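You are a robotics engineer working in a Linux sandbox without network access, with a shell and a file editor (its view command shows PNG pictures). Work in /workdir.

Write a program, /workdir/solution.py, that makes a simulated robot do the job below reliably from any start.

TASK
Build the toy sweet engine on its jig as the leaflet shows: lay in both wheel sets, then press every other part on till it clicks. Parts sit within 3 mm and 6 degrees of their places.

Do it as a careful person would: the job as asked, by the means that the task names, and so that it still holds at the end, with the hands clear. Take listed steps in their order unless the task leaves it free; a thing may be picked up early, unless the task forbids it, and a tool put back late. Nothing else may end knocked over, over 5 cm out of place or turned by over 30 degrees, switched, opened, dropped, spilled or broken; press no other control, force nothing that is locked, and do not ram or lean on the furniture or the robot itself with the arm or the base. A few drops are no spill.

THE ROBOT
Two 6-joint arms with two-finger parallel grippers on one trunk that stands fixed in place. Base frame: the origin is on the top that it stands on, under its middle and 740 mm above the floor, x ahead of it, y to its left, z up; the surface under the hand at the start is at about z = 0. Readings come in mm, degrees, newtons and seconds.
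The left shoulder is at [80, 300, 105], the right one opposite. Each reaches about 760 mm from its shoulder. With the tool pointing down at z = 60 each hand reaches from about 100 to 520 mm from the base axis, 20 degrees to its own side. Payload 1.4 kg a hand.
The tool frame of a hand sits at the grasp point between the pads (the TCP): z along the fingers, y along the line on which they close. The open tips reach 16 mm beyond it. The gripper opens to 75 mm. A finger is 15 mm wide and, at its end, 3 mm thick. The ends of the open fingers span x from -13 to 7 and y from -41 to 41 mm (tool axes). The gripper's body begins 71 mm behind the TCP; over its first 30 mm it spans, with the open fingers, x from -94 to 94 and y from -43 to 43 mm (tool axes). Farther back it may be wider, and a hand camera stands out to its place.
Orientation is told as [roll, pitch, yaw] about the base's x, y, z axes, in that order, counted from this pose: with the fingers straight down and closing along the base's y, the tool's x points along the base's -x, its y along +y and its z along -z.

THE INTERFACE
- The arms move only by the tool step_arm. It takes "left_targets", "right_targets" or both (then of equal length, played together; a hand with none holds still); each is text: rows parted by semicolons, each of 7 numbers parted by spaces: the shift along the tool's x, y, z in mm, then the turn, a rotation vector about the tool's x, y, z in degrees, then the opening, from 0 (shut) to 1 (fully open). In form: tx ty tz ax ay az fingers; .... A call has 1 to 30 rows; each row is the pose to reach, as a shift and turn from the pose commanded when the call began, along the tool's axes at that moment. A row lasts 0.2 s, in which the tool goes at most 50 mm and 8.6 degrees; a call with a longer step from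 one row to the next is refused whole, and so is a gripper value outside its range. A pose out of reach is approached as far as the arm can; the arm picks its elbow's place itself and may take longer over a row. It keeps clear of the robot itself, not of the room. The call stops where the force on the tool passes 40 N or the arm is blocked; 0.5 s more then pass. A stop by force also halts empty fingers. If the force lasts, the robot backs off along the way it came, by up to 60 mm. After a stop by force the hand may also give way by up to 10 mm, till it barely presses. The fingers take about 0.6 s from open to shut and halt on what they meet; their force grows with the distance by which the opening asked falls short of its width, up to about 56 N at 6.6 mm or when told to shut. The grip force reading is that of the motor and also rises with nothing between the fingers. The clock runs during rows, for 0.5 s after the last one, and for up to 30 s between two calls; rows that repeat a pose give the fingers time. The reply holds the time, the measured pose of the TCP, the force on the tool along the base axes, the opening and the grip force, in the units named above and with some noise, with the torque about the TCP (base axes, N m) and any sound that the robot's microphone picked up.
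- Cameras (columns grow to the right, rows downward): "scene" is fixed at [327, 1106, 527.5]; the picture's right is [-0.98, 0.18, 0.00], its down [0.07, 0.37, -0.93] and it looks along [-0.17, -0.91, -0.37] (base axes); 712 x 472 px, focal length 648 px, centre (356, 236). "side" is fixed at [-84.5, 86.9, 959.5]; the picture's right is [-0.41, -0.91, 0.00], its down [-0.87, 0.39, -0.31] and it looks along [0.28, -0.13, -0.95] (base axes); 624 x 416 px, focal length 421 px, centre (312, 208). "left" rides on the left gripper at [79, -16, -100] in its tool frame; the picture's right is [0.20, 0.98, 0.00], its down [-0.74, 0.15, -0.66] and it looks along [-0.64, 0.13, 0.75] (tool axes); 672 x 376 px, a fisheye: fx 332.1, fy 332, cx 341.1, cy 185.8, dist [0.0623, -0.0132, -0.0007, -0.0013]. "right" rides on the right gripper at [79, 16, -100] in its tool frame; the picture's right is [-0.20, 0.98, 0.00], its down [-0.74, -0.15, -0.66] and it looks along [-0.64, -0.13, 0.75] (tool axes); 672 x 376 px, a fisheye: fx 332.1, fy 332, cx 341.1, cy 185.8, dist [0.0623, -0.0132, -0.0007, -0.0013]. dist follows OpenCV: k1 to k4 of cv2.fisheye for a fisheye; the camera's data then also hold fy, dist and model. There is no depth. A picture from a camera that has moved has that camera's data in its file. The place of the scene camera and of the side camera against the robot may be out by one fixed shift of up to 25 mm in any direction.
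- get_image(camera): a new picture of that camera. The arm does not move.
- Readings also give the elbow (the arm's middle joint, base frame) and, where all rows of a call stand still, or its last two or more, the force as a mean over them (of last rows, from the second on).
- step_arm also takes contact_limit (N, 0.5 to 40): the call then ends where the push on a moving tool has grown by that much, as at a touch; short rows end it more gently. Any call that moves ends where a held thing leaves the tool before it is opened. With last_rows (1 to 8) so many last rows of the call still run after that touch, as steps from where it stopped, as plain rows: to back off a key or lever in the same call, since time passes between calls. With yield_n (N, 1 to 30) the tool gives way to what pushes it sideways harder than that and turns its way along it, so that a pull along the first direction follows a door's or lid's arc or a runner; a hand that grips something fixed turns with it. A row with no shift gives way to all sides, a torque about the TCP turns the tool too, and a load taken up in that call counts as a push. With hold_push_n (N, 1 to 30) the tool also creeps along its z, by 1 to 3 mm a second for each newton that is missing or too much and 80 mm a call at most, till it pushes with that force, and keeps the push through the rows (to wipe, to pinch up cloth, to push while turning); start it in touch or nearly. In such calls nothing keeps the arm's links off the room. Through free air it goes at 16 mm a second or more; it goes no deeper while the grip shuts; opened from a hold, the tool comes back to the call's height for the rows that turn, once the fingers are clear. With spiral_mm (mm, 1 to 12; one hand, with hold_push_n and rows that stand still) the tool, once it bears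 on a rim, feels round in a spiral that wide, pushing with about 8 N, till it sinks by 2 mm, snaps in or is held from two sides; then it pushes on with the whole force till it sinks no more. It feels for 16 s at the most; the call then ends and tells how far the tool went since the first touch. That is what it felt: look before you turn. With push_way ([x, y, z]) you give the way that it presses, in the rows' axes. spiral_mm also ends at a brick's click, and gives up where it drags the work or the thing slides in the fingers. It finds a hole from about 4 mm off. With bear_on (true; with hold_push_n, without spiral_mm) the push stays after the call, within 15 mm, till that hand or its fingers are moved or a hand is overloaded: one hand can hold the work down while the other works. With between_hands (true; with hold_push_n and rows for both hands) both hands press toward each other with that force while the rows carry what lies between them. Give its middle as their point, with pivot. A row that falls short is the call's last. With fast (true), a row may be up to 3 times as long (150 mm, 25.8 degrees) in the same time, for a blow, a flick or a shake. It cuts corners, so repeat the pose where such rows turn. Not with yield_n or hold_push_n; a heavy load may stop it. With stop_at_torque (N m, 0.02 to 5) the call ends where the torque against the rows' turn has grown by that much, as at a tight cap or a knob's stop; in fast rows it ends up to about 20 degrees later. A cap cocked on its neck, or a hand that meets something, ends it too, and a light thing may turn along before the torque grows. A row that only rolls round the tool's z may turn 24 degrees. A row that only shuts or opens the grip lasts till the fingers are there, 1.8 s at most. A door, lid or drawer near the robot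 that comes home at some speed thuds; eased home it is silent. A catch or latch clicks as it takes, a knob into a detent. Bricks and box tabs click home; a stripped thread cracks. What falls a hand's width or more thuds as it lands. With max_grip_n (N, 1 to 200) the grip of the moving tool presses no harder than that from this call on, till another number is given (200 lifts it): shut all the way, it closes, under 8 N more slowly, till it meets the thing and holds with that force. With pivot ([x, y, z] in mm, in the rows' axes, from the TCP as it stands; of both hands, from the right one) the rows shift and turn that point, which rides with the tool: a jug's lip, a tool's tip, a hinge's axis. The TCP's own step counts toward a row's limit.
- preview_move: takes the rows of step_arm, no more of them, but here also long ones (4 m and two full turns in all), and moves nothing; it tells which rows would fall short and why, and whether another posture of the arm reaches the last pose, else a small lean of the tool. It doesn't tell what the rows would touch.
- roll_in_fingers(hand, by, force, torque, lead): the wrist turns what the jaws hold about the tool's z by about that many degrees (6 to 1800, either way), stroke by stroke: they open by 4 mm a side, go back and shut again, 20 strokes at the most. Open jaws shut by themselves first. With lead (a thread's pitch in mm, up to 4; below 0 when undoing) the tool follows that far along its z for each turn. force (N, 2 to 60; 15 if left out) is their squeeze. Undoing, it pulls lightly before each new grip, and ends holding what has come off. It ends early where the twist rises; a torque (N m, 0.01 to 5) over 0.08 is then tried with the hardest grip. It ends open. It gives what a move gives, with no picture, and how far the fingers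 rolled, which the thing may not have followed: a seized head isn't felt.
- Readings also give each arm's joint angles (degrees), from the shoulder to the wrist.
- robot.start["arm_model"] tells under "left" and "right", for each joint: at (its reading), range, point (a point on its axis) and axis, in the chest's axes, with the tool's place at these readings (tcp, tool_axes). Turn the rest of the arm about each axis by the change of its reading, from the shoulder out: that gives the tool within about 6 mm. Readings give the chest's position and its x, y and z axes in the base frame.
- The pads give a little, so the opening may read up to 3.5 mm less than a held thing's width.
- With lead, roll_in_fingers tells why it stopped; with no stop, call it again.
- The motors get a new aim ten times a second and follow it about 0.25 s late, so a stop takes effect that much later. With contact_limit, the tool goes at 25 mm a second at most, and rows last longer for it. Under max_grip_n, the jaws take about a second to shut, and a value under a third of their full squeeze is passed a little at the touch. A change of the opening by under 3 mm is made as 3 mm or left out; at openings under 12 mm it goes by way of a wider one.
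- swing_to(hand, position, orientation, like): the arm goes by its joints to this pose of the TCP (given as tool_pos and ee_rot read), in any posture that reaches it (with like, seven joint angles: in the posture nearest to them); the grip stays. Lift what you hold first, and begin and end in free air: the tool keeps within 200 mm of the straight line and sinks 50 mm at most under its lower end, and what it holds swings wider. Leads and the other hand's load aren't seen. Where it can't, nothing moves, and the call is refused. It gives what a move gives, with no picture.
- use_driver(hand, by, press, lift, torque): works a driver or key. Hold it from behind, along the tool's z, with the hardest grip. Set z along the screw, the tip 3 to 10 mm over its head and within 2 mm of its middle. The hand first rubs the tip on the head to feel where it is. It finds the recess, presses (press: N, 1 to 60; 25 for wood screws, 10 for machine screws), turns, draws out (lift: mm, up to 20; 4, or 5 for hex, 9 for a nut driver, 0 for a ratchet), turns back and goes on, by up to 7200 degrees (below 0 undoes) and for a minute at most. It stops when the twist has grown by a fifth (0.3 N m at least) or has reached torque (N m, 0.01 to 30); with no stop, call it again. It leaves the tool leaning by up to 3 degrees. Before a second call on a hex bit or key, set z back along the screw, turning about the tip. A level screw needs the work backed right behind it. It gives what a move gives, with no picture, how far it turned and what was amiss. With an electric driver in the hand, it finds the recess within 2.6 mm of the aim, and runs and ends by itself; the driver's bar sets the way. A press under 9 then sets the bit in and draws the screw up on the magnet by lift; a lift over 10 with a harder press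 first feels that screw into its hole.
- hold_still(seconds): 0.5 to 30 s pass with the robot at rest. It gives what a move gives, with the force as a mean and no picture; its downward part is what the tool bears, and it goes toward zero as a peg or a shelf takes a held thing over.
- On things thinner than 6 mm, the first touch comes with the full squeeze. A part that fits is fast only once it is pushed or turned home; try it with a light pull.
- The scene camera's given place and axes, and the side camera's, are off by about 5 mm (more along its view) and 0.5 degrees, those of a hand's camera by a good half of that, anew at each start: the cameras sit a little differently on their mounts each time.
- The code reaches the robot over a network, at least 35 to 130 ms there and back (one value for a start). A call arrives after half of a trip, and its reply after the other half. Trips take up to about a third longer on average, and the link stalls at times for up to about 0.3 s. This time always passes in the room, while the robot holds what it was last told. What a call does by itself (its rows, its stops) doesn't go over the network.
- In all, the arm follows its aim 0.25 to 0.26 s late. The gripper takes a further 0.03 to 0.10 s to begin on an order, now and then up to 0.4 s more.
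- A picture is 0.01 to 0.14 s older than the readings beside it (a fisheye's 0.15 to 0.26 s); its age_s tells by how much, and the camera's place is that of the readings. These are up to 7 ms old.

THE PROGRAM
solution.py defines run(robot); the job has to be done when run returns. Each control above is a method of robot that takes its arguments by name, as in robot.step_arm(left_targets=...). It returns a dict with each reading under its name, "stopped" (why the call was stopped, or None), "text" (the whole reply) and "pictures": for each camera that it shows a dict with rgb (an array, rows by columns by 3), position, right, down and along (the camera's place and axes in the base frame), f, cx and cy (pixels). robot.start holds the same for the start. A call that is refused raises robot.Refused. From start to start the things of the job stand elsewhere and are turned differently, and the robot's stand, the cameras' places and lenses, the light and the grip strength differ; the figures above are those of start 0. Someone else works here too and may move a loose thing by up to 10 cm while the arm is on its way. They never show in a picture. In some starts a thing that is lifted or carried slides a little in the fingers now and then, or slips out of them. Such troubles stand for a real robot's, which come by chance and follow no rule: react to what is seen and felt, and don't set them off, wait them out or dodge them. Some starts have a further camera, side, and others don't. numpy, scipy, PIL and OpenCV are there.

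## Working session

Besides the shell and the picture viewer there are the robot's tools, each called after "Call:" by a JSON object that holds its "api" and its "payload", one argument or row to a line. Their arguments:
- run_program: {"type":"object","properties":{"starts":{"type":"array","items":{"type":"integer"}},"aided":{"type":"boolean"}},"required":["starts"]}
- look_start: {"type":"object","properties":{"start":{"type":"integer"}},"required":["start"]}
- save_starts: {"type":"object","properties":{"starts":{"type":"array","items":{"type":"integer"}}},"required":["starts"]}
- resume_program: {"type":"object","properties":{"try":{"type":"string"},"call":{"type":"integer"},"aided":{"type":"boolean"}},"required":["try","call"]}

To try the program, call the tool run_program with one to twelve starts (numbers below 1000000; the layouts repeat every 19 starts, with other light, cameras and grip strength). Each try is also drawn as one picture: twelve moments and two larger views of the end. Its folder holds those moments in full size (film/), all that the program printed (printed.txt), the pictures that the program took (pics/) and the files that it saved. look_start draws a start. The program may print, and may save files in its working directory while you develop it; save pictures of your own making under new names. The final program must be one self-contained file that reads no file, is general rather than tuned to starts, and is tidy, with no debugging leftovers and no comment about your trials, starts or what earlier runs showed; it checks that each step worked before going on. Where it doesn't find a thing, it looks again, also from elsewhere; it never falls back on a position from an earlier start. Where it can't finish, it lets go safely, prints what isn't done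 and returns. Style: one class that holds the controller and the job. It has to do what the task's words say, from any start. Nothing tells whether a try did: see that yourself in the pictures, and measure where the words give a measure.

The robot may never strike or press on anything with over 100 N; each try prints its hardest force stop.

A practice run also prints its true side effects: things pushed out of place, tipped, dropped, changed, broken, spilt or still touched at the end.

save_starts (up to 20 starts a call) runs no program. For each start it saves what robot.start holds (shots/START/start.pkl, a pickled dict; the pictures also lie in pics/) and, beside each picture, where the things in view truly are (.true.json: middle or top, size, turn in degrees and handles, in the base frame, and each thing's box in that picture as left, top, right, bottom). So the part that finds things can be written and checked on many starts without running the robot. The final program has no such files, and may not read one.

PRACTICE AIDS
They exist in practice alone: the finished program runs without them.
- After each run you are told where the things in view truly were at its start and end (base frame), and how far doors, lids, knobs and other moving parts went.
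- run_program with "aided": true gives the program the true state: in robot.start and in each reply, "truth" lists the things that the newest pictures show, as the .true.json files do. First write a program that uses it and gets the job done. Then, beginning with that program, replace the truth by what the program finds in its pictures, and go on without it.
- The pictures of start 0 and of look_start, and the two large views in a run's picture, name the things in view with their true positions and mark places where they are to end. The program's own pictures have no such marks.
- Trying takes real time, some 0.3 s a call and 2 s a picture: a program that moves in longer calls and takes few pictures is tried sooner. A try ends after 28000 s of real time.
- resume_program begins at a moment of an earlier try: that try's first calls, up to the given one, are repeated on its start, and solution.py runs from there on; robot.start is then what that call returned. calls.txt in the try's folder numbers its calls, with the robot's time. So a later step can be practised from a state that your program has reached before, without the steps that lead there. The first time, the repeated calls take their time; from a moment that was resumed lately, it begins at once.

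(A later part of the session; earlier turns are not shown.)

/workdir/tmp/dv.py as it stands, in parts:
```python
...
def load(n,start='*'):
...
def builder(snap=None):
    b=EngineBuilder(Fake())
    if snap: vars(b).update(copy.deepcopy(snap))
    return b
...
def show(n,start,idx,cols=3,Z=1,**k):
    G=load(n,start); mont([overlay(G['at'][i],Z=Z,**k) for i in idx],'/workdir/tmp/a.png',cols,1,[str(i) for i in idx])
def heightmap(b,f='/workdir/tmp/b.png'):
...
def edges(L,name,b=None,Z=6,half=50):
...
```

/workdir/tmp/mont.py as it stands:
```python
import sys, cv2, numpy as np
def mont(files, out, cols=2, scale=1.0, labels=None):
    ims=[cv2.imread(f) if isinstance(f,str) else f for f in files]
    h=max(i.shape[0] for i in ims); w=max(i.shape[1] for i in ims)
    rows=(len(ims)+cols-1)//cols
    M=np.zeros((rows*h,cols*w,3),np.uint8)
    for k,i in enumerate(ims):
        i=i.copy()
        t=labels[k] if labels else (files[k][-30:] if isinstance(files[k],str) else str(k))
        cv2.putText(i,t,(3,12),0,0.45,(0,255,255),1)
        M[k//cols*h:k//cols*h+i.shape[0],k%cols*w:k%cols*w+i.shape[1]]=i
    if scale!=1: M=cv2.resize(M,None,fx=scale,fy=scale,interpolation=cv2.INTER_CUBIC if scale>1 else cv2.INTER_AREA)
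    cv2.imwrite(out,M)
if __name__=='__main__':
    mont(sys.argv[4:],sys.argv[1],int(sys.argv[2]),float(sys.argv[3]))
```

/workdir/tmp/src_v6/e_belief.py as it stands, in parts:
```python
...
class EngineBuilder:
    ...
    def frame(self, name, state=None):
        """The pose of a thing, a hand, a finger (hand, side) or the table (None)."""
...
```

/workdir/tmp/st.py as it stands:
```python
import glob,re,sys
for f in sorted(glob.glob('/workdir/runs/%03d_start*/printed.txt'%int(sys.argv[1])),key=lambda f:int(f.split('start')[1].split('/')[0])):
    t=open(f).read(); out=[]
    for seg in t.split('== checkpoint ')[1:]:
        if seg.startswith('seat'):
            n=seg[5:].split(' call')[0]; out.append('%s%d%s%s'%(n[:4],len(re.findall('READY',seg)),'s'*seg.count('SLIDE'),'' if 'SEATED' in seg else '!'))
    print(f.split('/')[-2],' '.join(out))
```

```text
                                                                                                                                                                                                                                                                                                                                                                                                                                                                                                                                                                                                                                                                                                                                                                                                                                                                                                                                                                                                                                                                                                                                                                                                                                                                                                                                                                                                                                                                                                                                                                                   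                                                                                                                                                                                                                                                                                                                                                                                                                                                                                                                                                                                                                                                                                                                                                                                                                                                                                                             
[]
calls 657 pictures 178 real 1090s cpu 123s
NOTES [] []

start 31: the program ran to its end; ended at 895 s after 670 calls; force stops 0; side effects: none; picture: runs/023_start31/film.png
truly, at the start (base frame, mm): wheel set middle [189.0, 221.0, 14.0], turned -83.0 degrees; wheel set middle [371.0, 170.0, 14.0], turned -63.0 degrees; engine deck middle [326.0, -51.0, 8.0], turned -65.0 degrees; sweet-filled boiler middle [133.0, -54.0, 15.0], turned 152.0 degrees; engine cab middle [183.0, -193.0, 16.0], turned -163.0 degrees; cab roof middle [84.0, -141.0, 7.0], turned -146.0 degrees; coal bunker middle [178.0, 166.0, 11.0], turned -16.0 degrees; engine chimney middle [302.0, 176.0, 9.0], turned 11.0 degrees; steam dome middle [372.0, 92.0, 8.0], turned -88.0 degrees; straw magazine middle [331.0, 285.0, 32.0], turned -11.0 degrees; spill pan middle [355.0, 357.0, 9.0], turned -11.0 degrees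; hopper lid middle [481.0, 297.0, 15.0], turned -101.0 degrees; filling nozzle middle [445.0, 421.0, 20.0], turned -101.0 degrees; filling nozzle middle [400.0, 430.0, 20.0], turned -101.0 degrees; nozzle drying block middle [400.0, 430.0, 12.0], turned -11.0 degrees; filling nozzle middle [355.0, 438.0, 20.0], turned -101.0 degrees
truly, at the end (base frame, mm): wheel set middle [242.0, 69.0, 21.0], turned -101.0 degrees; wheel set middle [227.0, -10.0, 21.0], turned -102.0 degrees; engine deck middle [236.0, 29.0, 36.0], turned -101.0 degrees; sweet-filled boiler middle [242.0, 59.0, 60.0], turned -101.0 degrees; engine cab middle [231.0, 4.0, 63.0], turned 79.0 degrees; cab roof middle [231.0, 4.0, 90.0], turned -101.0 degrees; coal bunker middle [225.0, -26.0, 51.0], turned 79.0 degrees; engine chimney middle [246.0, 80.0, 90.0], turned 69.0 degrees; steam dome middle [239.0, 49.0, 86.0], turned -81.0 degrees; straw magazine middle [331.0, 285.0, 32.0], turned -11.0 degrees; spill pan middle [355.0, 357.0, 9.0], turned -11.0 degrees; nozzle drying block middle [400.0, 430.0, 12.0], turned -11.0 degrees; hopper lid middle [481.0, 297.0, 15.0], turned -101.0 degrees; engine chassis middle [237.0, 36.0, 24.0], turned -101.0 degrees
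.15]
                                                                                                                                                                                                                                                                                                                                                                                                                                                                                                                                                                                                                                                                                                                                                                                                                                                                                                                                                                                                                                                                                                                                                                                                                                                                                                                                                                                                                                                                                                                                                                                                                                                                                                                                                                                                                                                                                                                                                                                                                                                                                                                                                                                                                                                                                                                                                                                                                                                                                           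     
[]
calls 670 pictures 184 real 1065s cpu 136s
NOTES ['#195 boiler: the fingers missed it'] []

start 35: the program ran to its end; ended at 1588 s after 1252 calls; force stops 0; side effects: none; picture: runs/023_start35/film.png
truly, at the start (base frame, mm): wheel set middle [191.0, 198.0, 14.0], turned -115.0 degrees; wheel set middle [331.0, 191.0, 14.0], turned -92.0 degrees; engine deck middle [388.0, 48.0, 8.0], turned -86.0 degrees; sweet-filled boiler middle [107.0, -48.0, 15.0], turned -16.0 degrees; engine cab middle [216.0, -150.0, 16.0], turned -72.0 degrees; cab roof middle [120.0, -180.0, 7.0], turned 49.0 degrees; coal bunker middle [372.0, -137.0, 11.0], turned -55.0 degrees; engine chimney middle [320.0, -74.0, 9.0], turned -46.0 degrees; steam dome middle [270.0, 183.0, 8.0], turned -96.0 degrees; hopper lid middle [404.0, 357.0, 15.0], turned -88.0 degrees; straw magazine middle [261.0, 311.0, 32.0], turned 2.0 degrees; spill pan middle [267.0, 386.0, 9.0], turned 2.0 degrees; filling nozzle middle [386.0, 471.0, 20.0], turned -88.0 degrees; filling nozzle middle [340.0, 469.0, 20.0], turned -88.0 degrees; filling nozzle middle [294.0, 467.0, 20.0], turned -88.0 degrees; nozzle drying block middle [294.0, 467.0, 12.0], turned 2.0 degrees
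truly, at the end (base frame, mm): wheel set middle [225.0, 79.0, 21.0], turned -88.0 degrees; wheel set middle [228.0, -1.0, 21.0], turned 93.0 degrees; engine deck middle [227.0, 39.0, 36.0], turned -87.0 degrees; sweet-filled boiler middle [226.0, 70.0, 60.0], turned -87.0 degrees; engine cab middle [229.0, 14.0, 63.0], turned -88.0 degrees; cab roof middle [229.0, 14.0, 90.0], turned 92.0 degrees; coal bunker middle [230.0, -17.0, 51.0], turned -87.0 degrees; engine chimney middle [225.0, 91.0, 90.0], turned 143.0 degrees; steam dome middle [226.0, 59.0, 86.0], turned -18.0 degrees; straw magazine middle [261.0, 311.0, 32.0], turned 2.0 degrees; spill pan middle [267.0, 386.0, 9.0], turned 2.0 degrees; filling nozzle middle [340.0, 469.0, 20.0], turned -88.0 degrees; nozzle drying block middle [294.0, 467.0, 12.0], turned 2.0 degrees; filling nozzle middle [386.0, 471.0, 20.0], turned -88.0 degrees; engine chassis middle [227.0, 46.0, 24.0], turned -88.0 degrees; leaflet middle [545.0, -87.0, 133.0], turned -85.0 degrees
                                                                                                                                                                                                                                                                                                                                                                                                                                                                                                                                                                                                                                                                                                                                                                                                                                                                                                                                                                                                                                                                                                                                                                                                                                                                                                                                                                                                              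                                                                                                                                                                                                                                                                                                                                                                                                                                                                                                                                                                                                                                                                                                                                                                                                 
[]
calls 1252 pictures 325 real 1890s cpu 217s
NOTES ['#459 room roof', '#484 shove roof', '#504 find roof', '#724 dome: it lies otherwise than planned', '#733 dome: it is not where it was', '#735 find dome', '#743 dome: it lies otherwise than planned', '#923 dome: it does not go home', '#1122 dome: it does not go home', '#1143 dome: it lies otherwise than planned'] []

start 36: the program ran to its end; ended at 1056 s after 783 calls; force stops 0; side effects: none; picture: runs/023_start36/film.png
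truly, at the start (base frame, mm): wheel set middle [138.0, 144.0, 14.0], turned -106.0 degrees; wheel set middle [198.0, 249.0, 14.0], turned -100.0 degrees; engine deck middle [318.0, 22.0, 8.0], turned -89.0 degrees; sweet-filled boiler middle [216.0, -295.0, 15.0], turned 68.0 degrees; engine cab middle [377.0, 78.0, 16.0], turned 97.0 degrees; cab roof middle [277.0, -127.0, 7.0], turned 13.0 degrees; coal bunker middle [356.0, -146.0, 11.0], turned -38.0 degrees; engine chimney middle [304.0, -213.0, 9.0], turned 140.0 degrees; steam dome middle [309.0, 180.0, 8.0], turned 6.0 degrees; hopper lid middle [387.0, 365.0, 15.0], turned -84.0 degrees; straw magazine middle [247.0, 310.0, 32.0], turned 6.0 degrees; spill pan middle [250.0, 386.0, 9.0], turned 6.0 degrees; filling nozzle middle [363.0, 478.0, 20.0], turned -84.0 degrees; filling nozzle middle [317.0, 473.0, 20.0], turned -84.0 degrees; filling nozzle middle [271.0, 469.0, 20.0], turned -84.0 degrees; nozzle drying block middle [271.0, 469.0, 12.0], turned 6.0 degrees
truly, at the end (base frame, mm): wheel set middle [226.0, 78.0, 21.0], turned -84.0 degrees; wheel set middle [233.0, -2.0, 21.0], turned -84.0 degrees; engine deck middle [229.0, 38.0, 36.0], turned -85.0 degrees; sweet-filled boiler middle [227.0, 68.0, 60.0], turned -86.0 degrees; engine cab middle [231.0, 13.0, 63.0], turned 95.0 degrees; cab roof middle [231.0, 13.0, 90.0], turned 94.0 degrees; coal bunker middle [234.0, -18.0, 51.0], turned -86.0 degrees; engine chimney middle [225.0, 89.0, 90.0], turned -22.0 degrees; steam dome middle [228.0, 57.0, 86.0], turned -56.0 degrees; straw magazine middle [247.0, 310.0, 32.0], turned 6.0 degrees; filling nozzle middle [226.0, 464.0, 20.0], turned -84.0 degrees; filling nozzle middle [180.0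, 460.0, 20.0], turned -84.0 degrees; nozzle drying block middle [271.0, 469.0, 12.0], turned 6.0 degrees; hopper lid middle [387.0, 365.0, 15.0], turned -84.0 degrees; engine chassis middle [229.0, 45.0, 24.0], turned -84.0 degrees; powder stirrer middle [342.0, 647.0, 12.0], turned -84.0 degrees
                                                                                                                                                                                                                                                                                                                                                                                                                                                                                                                                                                                                                                                                                                                                                                                                                                                                                                                                                                                                                                                                                                                                                                                                                                                                                                                                                                                                                                                                                                                                                                                                                                                                                                                                                                                                                                                                                                                                                                                                                                                                                                                                                                                     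                                                                                                                                                                                                                                                            
[]
calls 783 pictures 208 real 1294s cpu 147s
NOTES ['#663 dome: it lies otherwise than planned', '#674 dome: it lies otherwise than planned'] []

start 37: the program ran to its end; ended at 1030 s after 719 calls; force stops 0; side effects: none; picture: runs/023_start37/film.png
truly, at the start (base frame, mm): wheel set middle [121.0, 161.0, 14.0], turned -74.0 degrees; wheel set middle [275.0, 197.0, 14.0], turned -86.0 degrees; engine deck middle [380.0, -36.0, 8.0], turned 120.0 degrees; sweet-filled boiler middle [116.0, 55.0, 15.0], turned 9.0 degrees; engine cab middle [181.0, -127.0, 16.0], turned -24.0 degrees; cab roof middle [328.0, -194.0, 7.0], turned 12.0 degrees; coal bunker middle [396.0, 133.0, 11.0], turned 171.0 degrees; engine chimney middle [311.0, 88.0, 9.0], turned 149.0 degrees; steam dome middle [271.0, -232.0, 8.0], turned -159.0 degrees; hopper lid middle [422.0, 369.0, 15.0], turned -86.0 degrees; straw magazine middle [280.0, 319.0, 32.0], turned 4.0 degrees; spill pan middle [285.0, 395.0, 9.0], turned 4.0 degrees; filling nozzle middle [401.0, 483.0, 20.0], turned -86.0 degrees; filling nozzle middle [355.0, 480.0, 20.0], turned -86.0 degrees; filling nozzle middle [309.0, 477.0, 20.0], turned -86.0 degrees; nozzle drying block middle [309.0, 477.0, 12.0], turned 4.0 degrees
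truly, at the end (base frame, mm): wheel set middle [250.0, 86.0, 21.0], turned -86.0 degrees; wheel set middle [256.0, 7.0, 21.0], turned -85.0 degrees; engine deck middle [253.0, 47.0, 36.0], turned -86.0 degrees; sweet-filled boiler middle [251.0, 77.0, 60.0], turned -86.0 degrees; engine cab middle [255.0, 22.0, 63.0], turned -86.0 degrees; cab roof middle [255.0, 22.0, 90.0], turned 95.0 degrees; coal bunker middle [257.0, -9.0, 51.0], turned -86.0 degrees; engine chimney middle [250.0, 98.0, 90.0], turned -151.0 degrees; steam dome middle [252.0, 67.0, 86.0], turned -114.0 degrees; straw magazine middle [280.0, 319.0, 32.0], turned 4.0 degrees; spill pan middle [285.0, 395.0, 9.0], turned 4.0 degrees; filling nozzle middle [309.0, 477.0, 20.0], turned -86.0 degrees; nozzle drying block middle [309.0, 477.0, 12.0], turned 4.0 degrees; filling nozzle middle [355.0, 480.0, 20.0], turned -86.0 degrees; filling nozzle middle [401.0, 483.0, 20.0], turned -86.0 degrees; hopper lid middle [422.0, 369.0, 15.0], turned -86.0 degrees
1]] stic [0.26 0.21 0.15 0.17 0.22 0.16]
                                                                                                                                                                                                                                                                                                                                                                                                                                                                                                                                                                                                                                                                                                                                                                                                                                                                                                                                                                                                                                                                                                                                                                                                                                                                                                                                                                 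                                                                                                                                                                                                                                                                                                                                                                                                                                                                                                                                                                                                                                                                                                                                                                                                                                                                                                                                                                                                                                                                                                                               
[]
calls 719 pictures 196 real 1173s cpu 130s
NOTES [] []

start 25: the program ran to its end; ended at 1003 s after 734 calls; force stops 0; side effects: none; picture: runs/023_start25/film.png
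truly, at the start (base frame, mm): wheel set middle [337.0, 123.0, 14.0], turned -107.0 degrees; wheel set middle [246.0, 221.0, 14.0], turned -86.0 degrees; engine deck middle [379.0, 13.0, 8.0], turned -72.0 degrees; sweet-filled boiler middle [265.0, -194.0, 15.0], turned 21.0 degrees; engine cab middle [266.0, -113.0, 16.0], turned 180.0 degrees; cab roof middle [109.0, 26.0, 7.0], turned 131.0 degrees; coal bunker middle [389.0, -285.0, 11.0], turned -78.0 degrees; engine chimney middle [122.0, -174.0, 9.0], turned -112.0 degrees; steam dome middle [408.0, 183.0, 8.0], turned -125.0 degrees; hopper lid middle [396.0, 343.0, 15.0], turned -85.0 degrees; straw magazine middle [255.0, 290.0, 32.0], turned 5.0 degrees; filling nozzle middle [372.0, 456.0, 20.0], turned -85.0 degrees; spill pan middle [258.0, 365.0, 9.0], turned 5.0 degrees; filling nozzle middle [326.0, 452.0, 20.0], turned -85.0 degrees; filling nozzle middle [280.0, 448.0, 20.0], turned -85.0 degrees; nozzle drying block middle [280.0, 448.0, 12.0], turned 5.0 degrees
truly, at the end (base frame, mm): wheel set middle [230.0, 57.0, 21.0], turned -85.0 degrees; wheel set middle [238.0, -22.0, 21.0], turned -85.0 degrees; engine deck middle [234.0, 17.0, 36.0], turned -85.0 degrees; sweet-filled boiler middle [232.0, 48.0, 60.0], turned -86.0 degrees; engine cab middle [237.0, -8.0, 63.0], turned 95.0 degrees; cab roof middle [237.0, -8.0, 90.0], turned 95.0 degrees; coal bunker middle [239.0, -39.0, 51.0], turned -85.0 degrees; engine chimney middle [230.0, 69.0, 90.0], turned 146.0 degrees; steam dome middle [232.0, 37.0, 86.0], turned 113.0 degrees; straw magazine middle [255.0, 290.0, 32.0], turned 5.0 degrees; hopper lid middle [396.0, 343.0, 15.0], turned -85.0 degrees; engine chassis middle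 [234.0, 24.0, 24.0], turned -85.0 degrees
                                                                                                                                                                                                                                                                                                                                                                                                                                                                                                                                                                                                                                                                                                                                                                                                                                                                                                                                                                                                                                                                                                                                                                                                                                                                                                                                                                                                                                                                                                                                                                                                                                                                                                                                                                                                                                                                                                                                                                                                                                                                                                                                                                                                                                                                                                                                                                                                                                                     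           
[]
calls 734 pictures 193 real 1250s cpu 174s
NOTES ['#516 chimney: the arm is held up', '#540 chimney: the fingers missed it'] []

start 23: the program ran to its end; ended at 1096 s after 837 calls; force stops 0; side effects: none; picture: runs/023_start23/film.png
truly, at the start (base frame, mm): wheel set middle [110.0, -101.0, 14.0], turned -119.0 degrees; wheel set middle [275.0, 2.0, 14.0], turned -129.0 degrees; engine deck middle [248.0, -500.0, 8.0], turned 166.0 degrees; sweet-filled boiler middle [170.0, -347.0, 15.0], turned 23.0 degrees; engine cab middle [330.0, -224.0, 16.0], turned -173.0 degrees; cab roof middle [68.0, -487.0, 7.0], turned 89.0 degrees; coal bunker middle [238.0, -406.0, 11.0], turned -96.0 degrees; engine chimney middle [327.0, -357.0, 9.0], turned -131.0 degrees; steam dome middle [291.0, -320.0, 8.0], turned -86.0 degrees; filling nozzle middle [381.0, 204.0, 20.0], turned -100.0 degrees; filling nozzle middle [426.0, 197.0, 20.0], turned -100.0 degrees; filling nozzle middle [335.0, 212.0, 20.0], turned -100.0 degrees; nozzle drying block middle [381.0, 204.0, 12.0], turned -10.0 degrees; filling nozzle middle [471.0, 189.0, 20.0], turned -100.0 degrees; powder stirrer middle [495.0, 357.0, 12.0], turned -100.0 degrees; filling nozzle middle [290.0, 219.0, 20.0], turned -100.0 degrees
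truly, at the end (base frame, mm): wheel set middle [220.0, -241.0, 21.0], turned -100.0 degrees; wheel set middle [234.0, -161.0, 21.0], turned -99.0 degrees; engine deck middle [226.0, -201.0, 36.0], turned -100.0 degrees; sweet-filled boiler middle [232.0, -170.0, 60.0], turned -101.0 degrees; engine cab middle [222.0, -225.0, 63.0], turned -101.0 degrees; cab roof middle [222.0, -225.0, 90.0], turned -101.0 degrees; coal bunker middle [216.0, -256.0, 51.0], turned 80.0 degrees; engine chimney middle [236.0, -149.0, 90.0], turned -46.0 degrees; steam dome middle [230.0, -181.0, 86.0], turned -86.0 degrees; filling nozzle middle [290.0, 219.0, 20.0], turned -100.0 degrees; filling nozzle middle [335.0, 212.0, 20.0], turned -100.0 degrees; engine chassis middle [227.0, -194.0, 24.0], turned -99.0 degrees; filling nozzle middle [381.0, 204.0, 20.0], turned -100.0 degrees; nozzle drying block middle [381.0, 204.0, 12.0], turned -10.0 degrees; filling nozzle middle [426.0, 197.0, 20.0], turned -100.0 degrees; leaflet middle [528.0, -313.0, 133.0], turned -104.0 degrees
 0.42]
                                                                                                                                                                                                                                                                                                                                                                                                                                                                                                                                                                                                                                                                                                                                                                                                                                                                                                                                                                                                                                                                                                                                                                                                                                                                                                                                                            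                                                                                                                                                                                                                                                                                                                                                                                                                                                                                                                                                                                                                                                                                                                                                                                                                                                                                                                                                                                                                                                                                                                                    
[]
calls 837 pictures 238 real 1313s cpu 147s
NOTES ['#152 find deck', '#231 room deck'] []

start 32: the program ran to its end; ended at 1336 s after 1048 calls; force stops 0; side effects: none; picture: runs/023_start32/film.png
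truly, at the start (base frame, mm): wheel set middle [139.0, -97.0, 14.0], turned -62.0 degrees; wheel set middle [193.0, -4.0, 14.0], turned -48.0 degrees; engine deck middle [329.0, 63.0, 8.0], turned 9.0 degrees; sweet-filled boiler middle [400.0, -415.0, 15.0], turned -92.0 degrees; engine cab middle [108.0, -454.0, 16.0], turned -92.0 degrees; cab roof middle [198.0, -277.0, 7.0], turned 177.0 degrees; coal bunker middle [317.0, -316.0, 11.0], turned 119.0 degrees; engine chimney middle [391.0, -215.0, 9.0], turned -67.0 degrees; steam dome middle [139.0, -214.0, 8.0], turned -37.0 degrees; filling nozzle middle [394.0, 284.0, 20.0], turned -82.0 degrees; filling nozzle middle [348.0, 278.0, 20.0], turned -82.0 degrees; filling nozzle middle [303.0, 271.0, 20.0], turned -82.0 degrees; leaflet middle [524.0, -228.0, 133.0], turned -82.0 degrees; nozzle drying block middle [303.0, 271.0, 12.0], turned 8.0 degrees; hopper lid middle [423.0, 172.0, 15.0], turned -82.0 degrees; filling nozzle middle [257.0, 265.0, 20.0], turned -82.0 degrees
truly, at the end (base frame, mm): wheel set middle [274.0, -122.0, 21.0], turned -82.0 degrees; wheel set middle [285.0, -201.0, 21.0], turned -82.0 degrees; engine deck middle [278.0, -161.0, 36.0], turned -82.0 degrees; sweet-filled boiler middle [274.0, -131.0, 60.0], turned -82.0 degrees; engine cab middle [282.0, -186.0, 63.0], turned 99.0 degrees; cab roof middle [282.0, -186.0, 90.0], turned -82.0 degrees; coal bunker middle [286.0, -217.0, 51.0], turned -81.0 degrees; engine chimney middle [271.0, -110.0, 90.0], turned 174.0 degrees; steam dome middle [276.0, -141.0, 86.0], turned 63.0 degrees; filling nozzle middle [257.0, 265.0, 20.0], turned -82.0 degrees; filling nozzle middle [212.0, 258.0, 20.0], turned -82.0 degrees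; filling nozzle middle [303.0, 271.0, 20.0], turned -82.0 degrees; filling nozzle middle [348.0, 278.0, 20.0], turned -82.0 degrees; nozzle drying block middle [303.0, 271.0, 12.0], turned 8.0 degrees; filling nozzle middle [394.0, 284.0, 20.0], turned -82.0 degrees; powder stirrer middle [366.0, 452.0, 12.0], turned -82.0 degrees
                                                                                                                                                                                                                                                                                                                                                                                                                                                                                                                                                                                                                                                                                                                                                                                                                                                                                                                                                                                                                                                                                                                                                                                                                                                                                                                                                                                                                                                                                                                                                                                                                                                                                                                                                                                                                                                                                                                                                                                                                                                                                                                                                  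                                                                                                                                                                                                                                                           
[]
calls 1048 pictures 290 real 1593s cpu 169s
NOTES ['#202 deck: it lies otherwise than planned', '#513 room cab', '#736 room roof', '#762 roof: it lies otherwise than planned'] []

start 44: the program ran to its end; ended at 872 s after 659 calls; force stops 0; side effects: none; picture: runs/023_start44/film.png
truly, at the start (base frame, mm): wheel set middle [337.0, 123.0, 14.0], turned -107.0 degrees; wheel set middle [246.0, 221.0, 14.0], turned -86.0 degrees; engine deck middle [379.0, 13.0, 8.0], turned -72.0 degrees; sweet-filled boiler middle [265.0, -194.0, 15.0], turned 21.0 degrees; engine cab middle [266.0, -113.0, 16.0], turned 180.0 degrees; cab roof middle [109.0, 26.0, 7.0], turned 131.0 degrees; coal bunker middle [389.0, -285.0, 11.0], turned -78.0 degrees; engine chimney middle [122.0, -174.0, 9.0], turned -112.0 degrees; steam dome middle [408.0, 183.0, 8.0], turned -125.0 degrees; hopper lid middle [396.0, 343.0, 15.0], turned -85.0 degrees; straw magazine middle [255.0, 290.0, 32.0], turned 5.0 degrees; filling nozzle middle [372.0, 456.0, 20.0], turned -85.0 degrees; spill pan middle [258.0, 365.0, 9.0], turned 5.0 degrees; filling nozzle middle [326.0, 452.0, 20.0], turned -85.0 degrees; filling nozzle middle [280.0, 448.0, 20.0], turned -85.0 degrees; nozzle drying block middle [280.0, 448.0, 12.0], turned 5.0 degrees
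truly, at the end (base frame, mm): wheel set middle [231.0, 57.0, 21.0], turned -82.0 degrees; wheel set middle [238.0, -23.0, 21.0], turned -83.0 degrees; engine deck middle [234.0, 17.0, 36.0], turned -84.0 degrees; sweet-filled boiler middle [231.0, 48.0, 60.0], turned -84.0 degrees; engine cab middle [237.0, -8.0, 63.0], turned 96.0 degrees; cab roof middle [237.0, -8.0, 90.0], turned 96.0 degrees; coal bunker middle [240.0, -39.0, 51.0], turned -84.0 degrees; engine chimney middle [229.0, 69.0, 90.0], turned 67.0 degrees; steam dome middle [232.0, 37.0, 86.0], turned 129.0 degrees; straw magazine middle [255.0, 290.0, 32.0], turned 5.0 degrees; filling nozzle middle [235.0, 443.0, 20.0], turned -85.0 degrees; filling nozzle middle [280.0, 448.0, 20.0], turned -85.0 degrees; filling nozzle middle [189.0, 439.0, 20.0], turned -85.0 degrees; spill pan middle [258.0, 365.0, 9.0], turned 5.0 degrees; filling nozzle middle [326.0, 452.0, 20.0], turned -85.0 degrees; nozzle drying block middle [280.0, 448.0, 12.0], turned 5.0 degrees
.17 0.15 0.16 0.16 0.11]
                                                                                                                                                                                                                                                                                                                                                                                                                                                                                                                                                                                                                                                                                                                                                                                                                                                                                                                                                                                                                                                                                                                                                                                                                                                                                                                                                                              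                                                                                                                                                                                                                                                                                                                                                                                                                                                                                                                                                                                                                                                                                                                                                                                                                                                                                                                                                                                                                                                                                                                  
[]
calls 659 pictures 181 real 1054s cpu 129s
NOTES ['#460 find roof'] []

start 41: the program ran to its end; ended at 937 s after 725 calls; force stops 0; side effects: none; picture: runs/023_start41/film.png
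truly, at the start (base frame, mm): wheel set middle [134.0, 138.0, 14.0], turned -122.0 degrees; wheel set middle [253.0, 185.0, 14.0], turned -113.0 degrees; engine deck middle [360.0, -50.0, 8.0], turned 64.0 degrees; sweet-filled boiler middle [321.0, -327.0, 15.0], turned 11.0 degrees; engine cab middle [269.0, -139.0, 16.0], turned 114.0 degrees; cab roof middle [182.0, -191.0, 7.0], turned 62.0 degrees; coal bunker middle [99.0, 37.0, 11.0], turned 167.0 degrees; engine chimney middle [215.0, -326.0, 9.0], turned 21.0 degrees; steam dome middle [388.0, 169.0, 8.0], turned -13.0 degrees; hopper lid middle [414.0, 336.0, 15.0], turned -87.0 degrees; straw magazine middle [272.0, 287.0, 32.0], turned 3.0 degrees; spill pan middle [278.0, 363.0, 9.0], turned 3.0 degrees; filling nozzle middle [394.0, 450.0, 20.0], turned -87.0 degrees; filling nozzle middle [349.0, 447.0, 20.0], turned -87.0 degrees; filling nozzle middle [303.0, 444.0, 20.0], turned -87.0 degrees; nozzle drying block middle [303.0, 444.0, 12.0], turned 3.0 degrees
truly, at the end (base frame, mm): wheel set middle [240.0, 56.0, 21.0], turned -86.0 degrees; wheel set middle [245.0, -24.0, 21.0], turned -87.0 degrees; engine deck middle [243.0, 15.0, 36.0], turned -86.0 degrees; sweet-filled boiler middle [241.0, 46.0, 60.0], turned -86.0 degrees; engine cab middle [245.0, -10.0, 63.0], turned 94.0 degrees; cab roof middle [245.0, -10.0, 90.0], turned 95.0 degrees; coal bunker middle [247.0, -41.0, 51.0], turned 95.0 degrees; engine chimney middle [240.0, 67.0, 90.0], turned 162.0 degrees; steam dome middle [242.0, 35.0, 86.0], turned 105.0 degrees; straw magazine middle [272.0, 287.0, 32.0], turned 3.0 degrees; spill pan middle [278.0, 363.0, 9.0], turned 3.0 degrees; nozzle drying block middle [303.0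, 444.0, 12.0], turned 3.0 degrees; hopper lid middle [414.0, 336.0, 15.0], turned -87.0 degrees; powder stirrer middle [380.0, 619.0, 12.0], turned -87.0 degrees; engine chassis middle [243.0, 22.0, 24.0], turned -87.0 degrees
                                                                                                                                                                                                                                                                                                                                                                                                                                                                                                                                                                                                                                                                                                                                                                                                                                                                                                                                                                                                                                                                                                                                                                                                                                                                                                                                                                                                                                                                                                                                                                                                                                                                                                                                                                                                                                                                                                                                                                                                                                                                                                                                                                                                                                                            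                                                                                                                                                                                                                                  
[]
calls 725 pictures 204 real 1143s cpu 133s
NOTES ['#477 roof: it lies otherwise than planned'] []
```

```bash
cd /workdir; python3 tmp/st.py 22; python3 tmp/st.py 23; sed -n '/advance dome/,$p' runs/023_start35/printed.txt | grep -v "look\|settle" | cut -c1-170 | head -90
```

```text
022_start4 fron1 rear1 deck2 boil1 cab1 bunk1 roof1 chim1 dome1
022_start9 fron1 rear1 deck1s boil1 cab1 bunk1 roof1 chim1 dome1
022_start13 fron1 rear1 deck1 boil1 cab1 bunk1 roof1 chim1 dome1
022_start15 fron1 rear1 deck1 boil2 cab1 bunk1 roof1 chim2 dome1
022_start20 fron1 rear1 deck5 boil1 cab1 bunk0! bunk1 roof1 chim1 dome1
022_start21 fron1 rear1 deck1 boil1 cab2 bunk1 roof1 chim1 dome2
022_start22 fron1s rear1 deck1 boil1 cab1 bunk0! bunk1 roof1 chim1 dome1
022_start24 fron1 rear1 deck1 boil1 cab1 bunk1 roof1 chim1 dome1
022_start25 fron1 rear1s deck1s boil1 cab1 bunk1 roof1 chim1! chim8! chim8s! chim8s! chim1! chim3s! chim2s!
022_start27 fron1 rear1 deck1 boil1 cab1 bunk2 roof1 chim1 dome1
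022_start29 fron1 rear1 deck1 boil1 cab1 bunk1 roof1 chim1 dome1
022_start33 fron1 rear2 deck5ss boil1 cab1 bunk1 roof1 chim1 dome1
023_start23 fron2 rear1 deck5 boil1 cab1 bunk1 roof1 chim2 dome1
023_start25 fron1 rear1 deck1 boil1 cab1s bunk1 roof1 chim1 dome2
023_start26 fron1s rear1s deck1 boil1 cab1 bunk2 roof1 chim1 dome2
023_start30 fron1 rear1 deck1 boil1 cab1 bunk1 roof1 chim1 dome1s
023_start31 fron1 rear1 deck1 boil1 cab1 bunk1 roof1s chim1 dome1
023_start32 fron1 rear3 deck5 boil6 cab1 bunk1 roof1s chim5 dome1
023_start35 fron1 rear1s deck1 boil1 cab1 bunk1 roof1 chim2 dome8s! dome8s! dome1
023_start36 fron1 rear1 deck1 boil1 cab2 bunk1 roof1 chim2 dome1
023_start37 fron1 rear1 deck1 boil1 cab2 bunk1 roof1 chim1 dome1
023_start38 fron1 rear1 deck1s boil1 cab1 bunk1s roof1 chim1 dome1
023_start41 fron1 rear1 deck1 boil1 cab1 bunk1 roof1 chim1 dome1
023_start44 fron1 rear1s deck1 boil1 cab1 bunk2 roof1 chim1 dome1
== checkpoint advance dome call 658 real 1063s
  PLAN dome face 1 1.6s ('left', 'w', 19, 'tilt 90', 'pick tilt 0', 'to face', 1, array([298., 219.,   8.]), 'cost 14.8')
   #673 in hand [ 1.74 -0.1  -0.54  0.05  0.21  0.48] gap 18.4 27.7
   #683 put True face 1 [300.91 210.62   7.55]
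      TRUE steam dome [303.0, 209.0, 8.0] 15.0 90
== checkpoint advance dome call 683 real 1098s
  PLAN dome face 1 1.6s ('right', 'w', 15, 'tilt 50', 'pick tilt 40', 'to face', 0, array([ 291., -132.,    2.]), 'cost 10.2')
   #707 in hand [ 0.8  -0.35 -0.94 -0.07  0.22  0.52] gap 13.9 27.6
   #711 SLIDE dome
   #718 put True face 0 [ 300.25 -159.6     9.49]
      TRUE steam dome [304.0, -160.0, 10.0] 137.0 180
== checkpoint advance dome call 718 real 1148s
  PLAN dome face 0 0.2s ('right', 'w', 15, 'tilt 10', 'pick tilt 10', 'to face', None, array([224.,  60.,  77.]), 'cost 2.0')
   MISHAP #724 dome: it lies otherwise than planned
      TRUE steam dome [304.0, -160.0, 10.0] 137.0 180
dome: it lies otherwise than planned
== checkpoint advance dome call 726 real 1155s
  PLAN dome face 1 1.6s ('right', 'w', 15, 'tilt 50', 'pick tilt 40', 'to face', 0, array([ 320., -162.,    2.]), 'cost 9.3')
   MISHAP #733 dome: it is not where it was
      TRUE steam dome [304.0, -160.0, 10.0] 137.0 180
dome: it is not where it was
== checkpoint advance dome call 735 real 1164s
   FIND dome
  PLAN dome face 1 1.6s ('right', 'w', 15, 'tilt 50', 'pick tilt 40', 'to face', 0, array([ 320., -162.,    2.]), 'cost 10.8')
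   MISHAP #743 dome: it lies otherwise than planned
      TRUE steam dome [304.0, -160.0, 10.0] 137.0 180
dome: it lies otherwise than planned
== checkpoint advance dome call 745 real 1175s
  PLAN dome face 0 0.2s ('right', 'w', 15, 'tilt 10', 'pick tilt 10', 'to face', None, array([224.,  60.,  77.]), 'cost 2.0')
   #760 in hand [-1.03 -0.51  0.74  0.01  0.02  0.28] gap 13.9 28.2
== checkpoint seat dome call 760 real 1192s
   #763 SLIDE dome
   #779 dome READY off [-0.16 -0.69 12.28 -1.15  0.49 -2.04] F [-0.4, 0.7, -0.9] gap 13.8 aim-q [ 0.1  -0.55  0.19 -0.19  0.    0.25]
   #782 dome pressed 8 off [ 0.33 -1.16  7.2  -1.99  0.71 -2.12] F [-1.4, -1.4, 8.4] gap 13.8 aim-q [-0.03  3.34  1.37 -0.42 -0.24  0.  ]
   #794 dome READY off [-0.27  0.18 10.66  0.37  0.15 -0.9 ] F [-1.5, -0.4, -0.1] gap 13.8 aim-q [ 0.19 -0.58  0.19 -0.15 -0.01 -0.04]
   #798 dome pressed 8 off [-0.21 -0.08  7.44 -0.48  0.53 -0.99] F [-2.2, -4.6, 11.0] gap 13.8 aim-q [ 0.    3.77  2.45 -0.68 -0.11 -0.05]
   #817 dome READY off [-0.36 -1.38 11.7   0.39  0.19 -0.84] F [-0.3, -0.4, -0.5] gap 13.8 aim-q [ 0.05 -0.57  0.2  -0.2   0.05  0.15]
   #821 dome pressed 8 off [-0.01 -1.66  7.74 -0.4   0.47 -0.94] F [-3.1, -4.6, 11.7] gap 13.8 aim-q [ 0.02  4.01  2.14 -0.55 -0.2  -0.03]
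   #832 dome READY off [-0.    1.1  11.24  0.72 -0.07  0.04] F [0.0, -0.9, -1.9] gap 13.8 aim-q [ 0.2  -0.57  0.18 -0.22 -0.06  0.05]
   #836 dome pressed 8 off [0.39 1.06 8.12 0.1  0.17 0.03] F [-1.8, -4.6, 11.9] gap 13.8 aim-q [ 0.13  4.07  2.12 -0.51 -0.2   0.06]
   #854 dome READY off [-1.52 -0.06 10.89  0.84  0.39 -1.61] F [-0.2, 0.0, -0.2] gap 13.8 aim-q [ 0.03 -0.43  0.04 -0.07  0.01  0.16]
   #858 dome pressed 8 off [-1.47 -0.22  8.18  0.33  0.58 -1.64] F [-3.5, -5.9, 10.5] gap 13.8 aim-q [ 0.    4.22  1.91 -0.5  -0.18  0.02]
   #877 dome READY off [ 1.38  0.16 12.43  0.77 -0.28  3.64] F [0.1, 1.5, -0.1] gap 13.8 aim-q [ 0.04 -0.54  0.11 -0.11 -0.04  0.24]
   #881 dome pressed 8 off [ 1.36 -0.29  8.45  0.02  0.06  3.57] F [-2.7, -5.6, 11.8] gap 13.8 aim-q [ 0.04  4.21  1.95 -0.71 -0.37  0.01]
   #900 dome READY off [-0.08 -2.15 11.98  0.58  0.19  0.17] F [0.8, 0.7, -1.1] gap 13.8 aim-q [ 0.11 -0.56  0.19 -0.17 -0.    0.12]
   #903 dome pressed 8 off [-0.04 -2.38  8.68  0.02  0.38  0.13] F [-2.2, -3.9, 8.6] gap 13.8 aim-q [-0.03  3.59  1.32 -0.6  -0.27  0.03]
   #917 dome READY off [ 0.02  2.22 11.49  0.25  0.01  0.38] F [0.3, -0.7, -0.9] gap 13.8 aim-q [ 0.12 -0.61  0.21 -0.24 -0.08  0.09]
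   #921 dome pressed 8 off [ 0.06  2.38  8.66 -0.36  0.3   0.37] F [-0.2, -1.7, 13.0] gap 13.8 aim-q [ 0.03  4.1   2.23 -1.17 -0.34  0.04]
   MISHAP #923 dome: it does not go home
      TRUE steam dome [226.0, 60.0, 95.0] -155.0 178
   #933 put False face 0 [ 304.21 -158.23    9.52]
      TRUE steam dome [304.0, -161.0, 10.0] 142.0 180
dome: it does not go home
== checkpoint advance dome call 935 real 1483s
  PLAN dome face 0 0.1s ('left', 'w', 15, 'tilt 20', 'pick tilt 20', 'to face', None, array([224.,  60.,  77.]), 'cost 2.4')
   #958 in hand [-1.21  0.52  0.29 -0.01 -0.39  0.12] gap 14.1 27.3
== checkpoint seat dome call 958 real 1500s
   #977 dome READY off [-0.31 -0.02 11.25  0.08 -0.01  1.81] F [0.9, -0.4, -0.4] gap 14.1 aim-q [ 0.25 -0.17 -0.06 -0.13  0.03 -0.15]
   #980 dome pressed 8 off [-0.83 -0.08  6.06 -0.95 -0.59  1.95] F [-2.7, 2.7, 10.3] gap 14.1 aim-q [ 0.14  2.88  1.38  0.02 -0.06  0.16]
   #999 dome READY off [ 0.11  0.07 10.36 -0.15 -0.4   1.25] F [1.0, -1.0, 0.2] gap 14.1 aim-q [ 0.13 -0.24  0.03 -0.19 -0.08  0.02]
   #1002 dome pressed 8 off [-0.46 -0.09  6.05 -1.09 -0.86  1.35] F [-3.1, 2.7, 8.8] gap 14.1 aim-q [ 0.19  2.86  1.43 -0.13 -0.05  0.13]
   #1021 dome READY off [ 0.06 -1.33  9.44 -0.25  0.79 -2.93] F [-0.7, 1.0, -0.6] gap 14.1 aim-q [ 0.15 -0.2  -0.02 -0.17 -0.01  0.04]
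   #1024 dome pressed 8 off [-0.68 -1.49  5.13 -1.13  0.38 -2.87] F [-3.6, 1.8, 8.4] gap 14.1 aim-q [0.16 2.73 1.33 0.02 0.05 0.04]
   #1027 SLIDE dome
   #1043 dome READY off [-0.27  1.56  9.71  2.59  0.5  -0.81] F [-0.4, -0.2, -0.1] gap 14.1 aim-q [ 0.02 -0.23  0.03 -0.25 -0.08 -0.27]
   #1046 dome pressed 8 off [-1.14  1.38  6.25  1.85  0.25 -0.76] F [-4.1, 3.3, 10.0] gap 14.1 aim-q [ 0.16  2.98  1.31  0.04 -0.   -0.02]
   #1065 dome READY off [-1.58  0.49  9.93  2.03  0.32 -0.44] F [0.1, 1.0, -0.4] gap 14.1 aim-q [ 0.04 -0.25  0.06 -0.3   0.   -0.14]
   #1068 dome pressed 8 off [-1.88  0.26  5.37  1.07 -0.24 -0.35] F [-2.2, 3.8, 10.2] gap 14.1 aim-q [ 0.16  2.8   1.34 -0.49 -0.01  0.08]
   #1086 dome READY off [ 1.13  0.14  9.43  1.16  0.1  -0.5 ] F [-0.4, 0.4, -0.3] gap 14.1 aim-q [ 0.13 -0.2  -0.07 -0.17  0.   -0.01]
   #1089 dome pressed 8 off [ 0.98 -0.09  4.68 -0.07 -0.58 -0.43] F [-2.7, 3.9, 8.6] gap 14.1 aim-q [ 0.17  2.46  1.51 -1.01  0.11  0.12]
   #1097 dome READY off [ 0.38 -2.27  9.92  0.11  0.35 -2.16] F [0.9, -0.2, -0.2] gap 14.1 aim-q [ 0.19 -0.12 -0.12 -0.14 -0.03 -0.09]
   #1101 dome pressed 8 off [ 1.09 -4.13  0.01 -2.07 -1.06 -2.03] F [-0.5, 0.4, 9.8] gap 14.1 aim-q [ 0.12  2.23  1.78 -1.81  0.26  0.21]
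   #1118 dome READY off [-0.36  2.23 10.57  0.78  0.69 -2.21] F [0.2, -0.3, 0.4] gap 14.1 aim-q [ 0.07 -0.26 -0.01 -0.17 -0.07  0.02]
   #1120 dome pressed 8 off [-0.47  1.81  6.1  -0.49 -0.08 -2.06] F [-2.4, 3.5, 8.3] gap 14.1 aim-q [ 0.12  2.11  1.07 -1.04  0.14  0.16]
   MISHAP #1122 dome: it does not go home
      TRUE steam dome [226.0, 62.0, 96.0] 81.0 172
   #1132 put False face 1 [ 280.7  -143.48    7.56]
      TRUE steam dome [287.0, -135.0, 8.0] -93.0 90
dome: it does not go home
== checkpoint advance dome call 1134 real 1744s
  PLAN dome face 1 1.6s ('right', 'w', 15, 'tilt 50', 'pick tilt 40', 'to face', 0, array([ 142., -131.,    2.]), 'cost 9.5')
   MISHAP #1143 dome: it lies otherwise than planned
      TRUE steam dome [287.0, -124.0, 8.0] 87.0 90
dome: it lies otherwise than planned
== checkpoint advance dome call 1145 real 1754s
  PLAN dome face 1 1.4s ('right', 'w', 15, 'tilt 50', 'pick tilt 40', 'to face', 0, array([ 142., -131.,    2.]), 'cost 9.5')
   #1161 in hand [ 0.29  0.33 -0.03  1.03 -0.93  0.08] gap 13.9 27.6
   #1172 put True face 1 [ 123.49 -118.79    7.53]
      TRUE steam dome [126.0, -120.0, 8.0] -122.0 90
== checkpoint advance dome call 1172 real 1783s
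```

```bash
cd /workdir && cat > tmp/x.py <<'E'
from dv import *
G=load(23,35)
ns=[L['n'] for L in G['looks'] if 658<L['n']<765]; print(ns)
for n in ns:
    L=G['at'][n]; b=builder(L['after']); t=[(t['centre'],t['yaw'],t['tilt']) for t in L['truth'] if 'dome' in t['name']]
    if 'dome' in b.things: print(n,L['hand'],b.things['dome'].face,b.frame('dome')[:3,2],'%.2f'%b.things['dome'].merit,t)
sel=[n for n in ns if n<730][:15]
ims=[cv2.resize(edges(G['at'][n],'dome'),None,fx=.6,fy=.6,interpolation=cv2.INTER_AREA) for n in sel]
mont(ims,'/workdir/tmp/a.png',5,1,[str(n) for n in sel])
E
python3 tmp/x.py
```

```text
[663, 665, 668, 671, 673, 676, 677, 683, 693, 695, 697, 705, 707, 711, 712, 718, 724, 731, 733, 738, 743, 750, 752, 754, 758, 760, 763]
663 left 1 [-0.09 -1.    0.  ] 0.82 [([270.0, 183.0, 8.0], -96.0, 90)]
665 left 1 [-0.09 -1.    0.  ] 0.79 [([270.0, 183.0, 8.0], -96.0, 90)]
668 left 1 [-0.09 -1.    0.  ] 0.77 [([270.0, 183.0, 8.0], -96.0, 90)]
671 left 1 [-0.09 -1.    0.  ] 0.77 [([270.0, 182.0, 8.0], -177.0, 90)]
673 left 1 [-0.09 -1.    0.  ] 0.67 [([271.0, 182.0, 37.0], -138.0, 90)]
676 left 1 [ 0.25 -0.97 -0.  ] 0.73 [([299.0, 209.0, 32.0], -38.0, 90)]
677 left 1 [ 0.25 -0.97 -0.  ] 0.78 [([300.0, 209.0, 32.0], -46.0, 90)]
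683 left 1 [ 0.25 -0.97  0.  ] 0.66 [([303.0, 209.0, 8.0], 15.0, 90)]
693 right 1 [ 0.25 -0.97  0.  ] 0.71 [([303.0, 209.0, 8.0], 15.0, 90)]
695 right 1 [ 0.26 -0.97  0.  ] 0.74 [([303.0, 209.0, 8.0], 15.0, 90)]
697 right 1 [ 0.26 -0.97  0.  ] 0.68 [([303.0, 209.0, 8.0], 15.0, 90)]
705 right 1 [ 0.26 -0.97  0.  ] 0.57 [([303.0, 208.0, 8.0], 15.0, 90)]
707 right 1 [ 0.25 -0.97 -0.  ] 0.54 [([303.0, 209.0, 36.0], 15.0, 90)]
711 right 1 [-0.06  0.22  0.97] 0.64 [([290.0, -130.0, 38.0], -87.0, 12)]
712 right 1 [-0.07  0.22  0.97] 0.68 [([291.0, -130.0, 37.0], -87.0, 12)]
718 right 0 [-0. -0.  1.] 0.70 [([304.0, -160.0, 10.0], 137.0, 180)]
724 right 1 [-0.96 -0.29  0.  ] 0.73 [([304.0, -160.0, 10.0], 137.0, 180)]
731 right 1 [-0.96 -0.28 -0.  ] 0.64 [([304.0, -160.0, 10.0], 137.0, 180)]
733 right 1 [-0.96 -0.28 -0.  ] 0.52 [([304.0, -160.0, 10.0], 137.0, 180)]
738 right 1 [-0.9  -0.44  0.  ] 0.77 [([304.0, -160.0, 10.0], 137.0, 180)]
743 right 0 [ 0. -0.  1.] 0.58 [([304.0, -160.0, 10.0], 137.0, 180)]
750 right 0 [0. 0. 1.] 0.67 [([304.0, -160.0, 10.0], 137.0, 180)]
752 right 0 [0. 0. 1.] 0.65 [([304.0, -160.0, 10.0], 137.0, 180)]
754 right 0 [0. 0. 1.] 0.59 [([304.0, -160.0, 10.0], 137.0, 180)]
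758 right 0 [0. 0. 1.] 0.61 [([304.0, -161.0, 10.0], 137.0, 180)]
760 right 0 [-0. -0.  1.] 0.62 [([304.0, -161.0, 39.0], 137.0, 180)]
763 right 0 [0.   0.03 1.  ] 0.60 [([223.0, 54.0, 109.0], -157.0, 179)]
```

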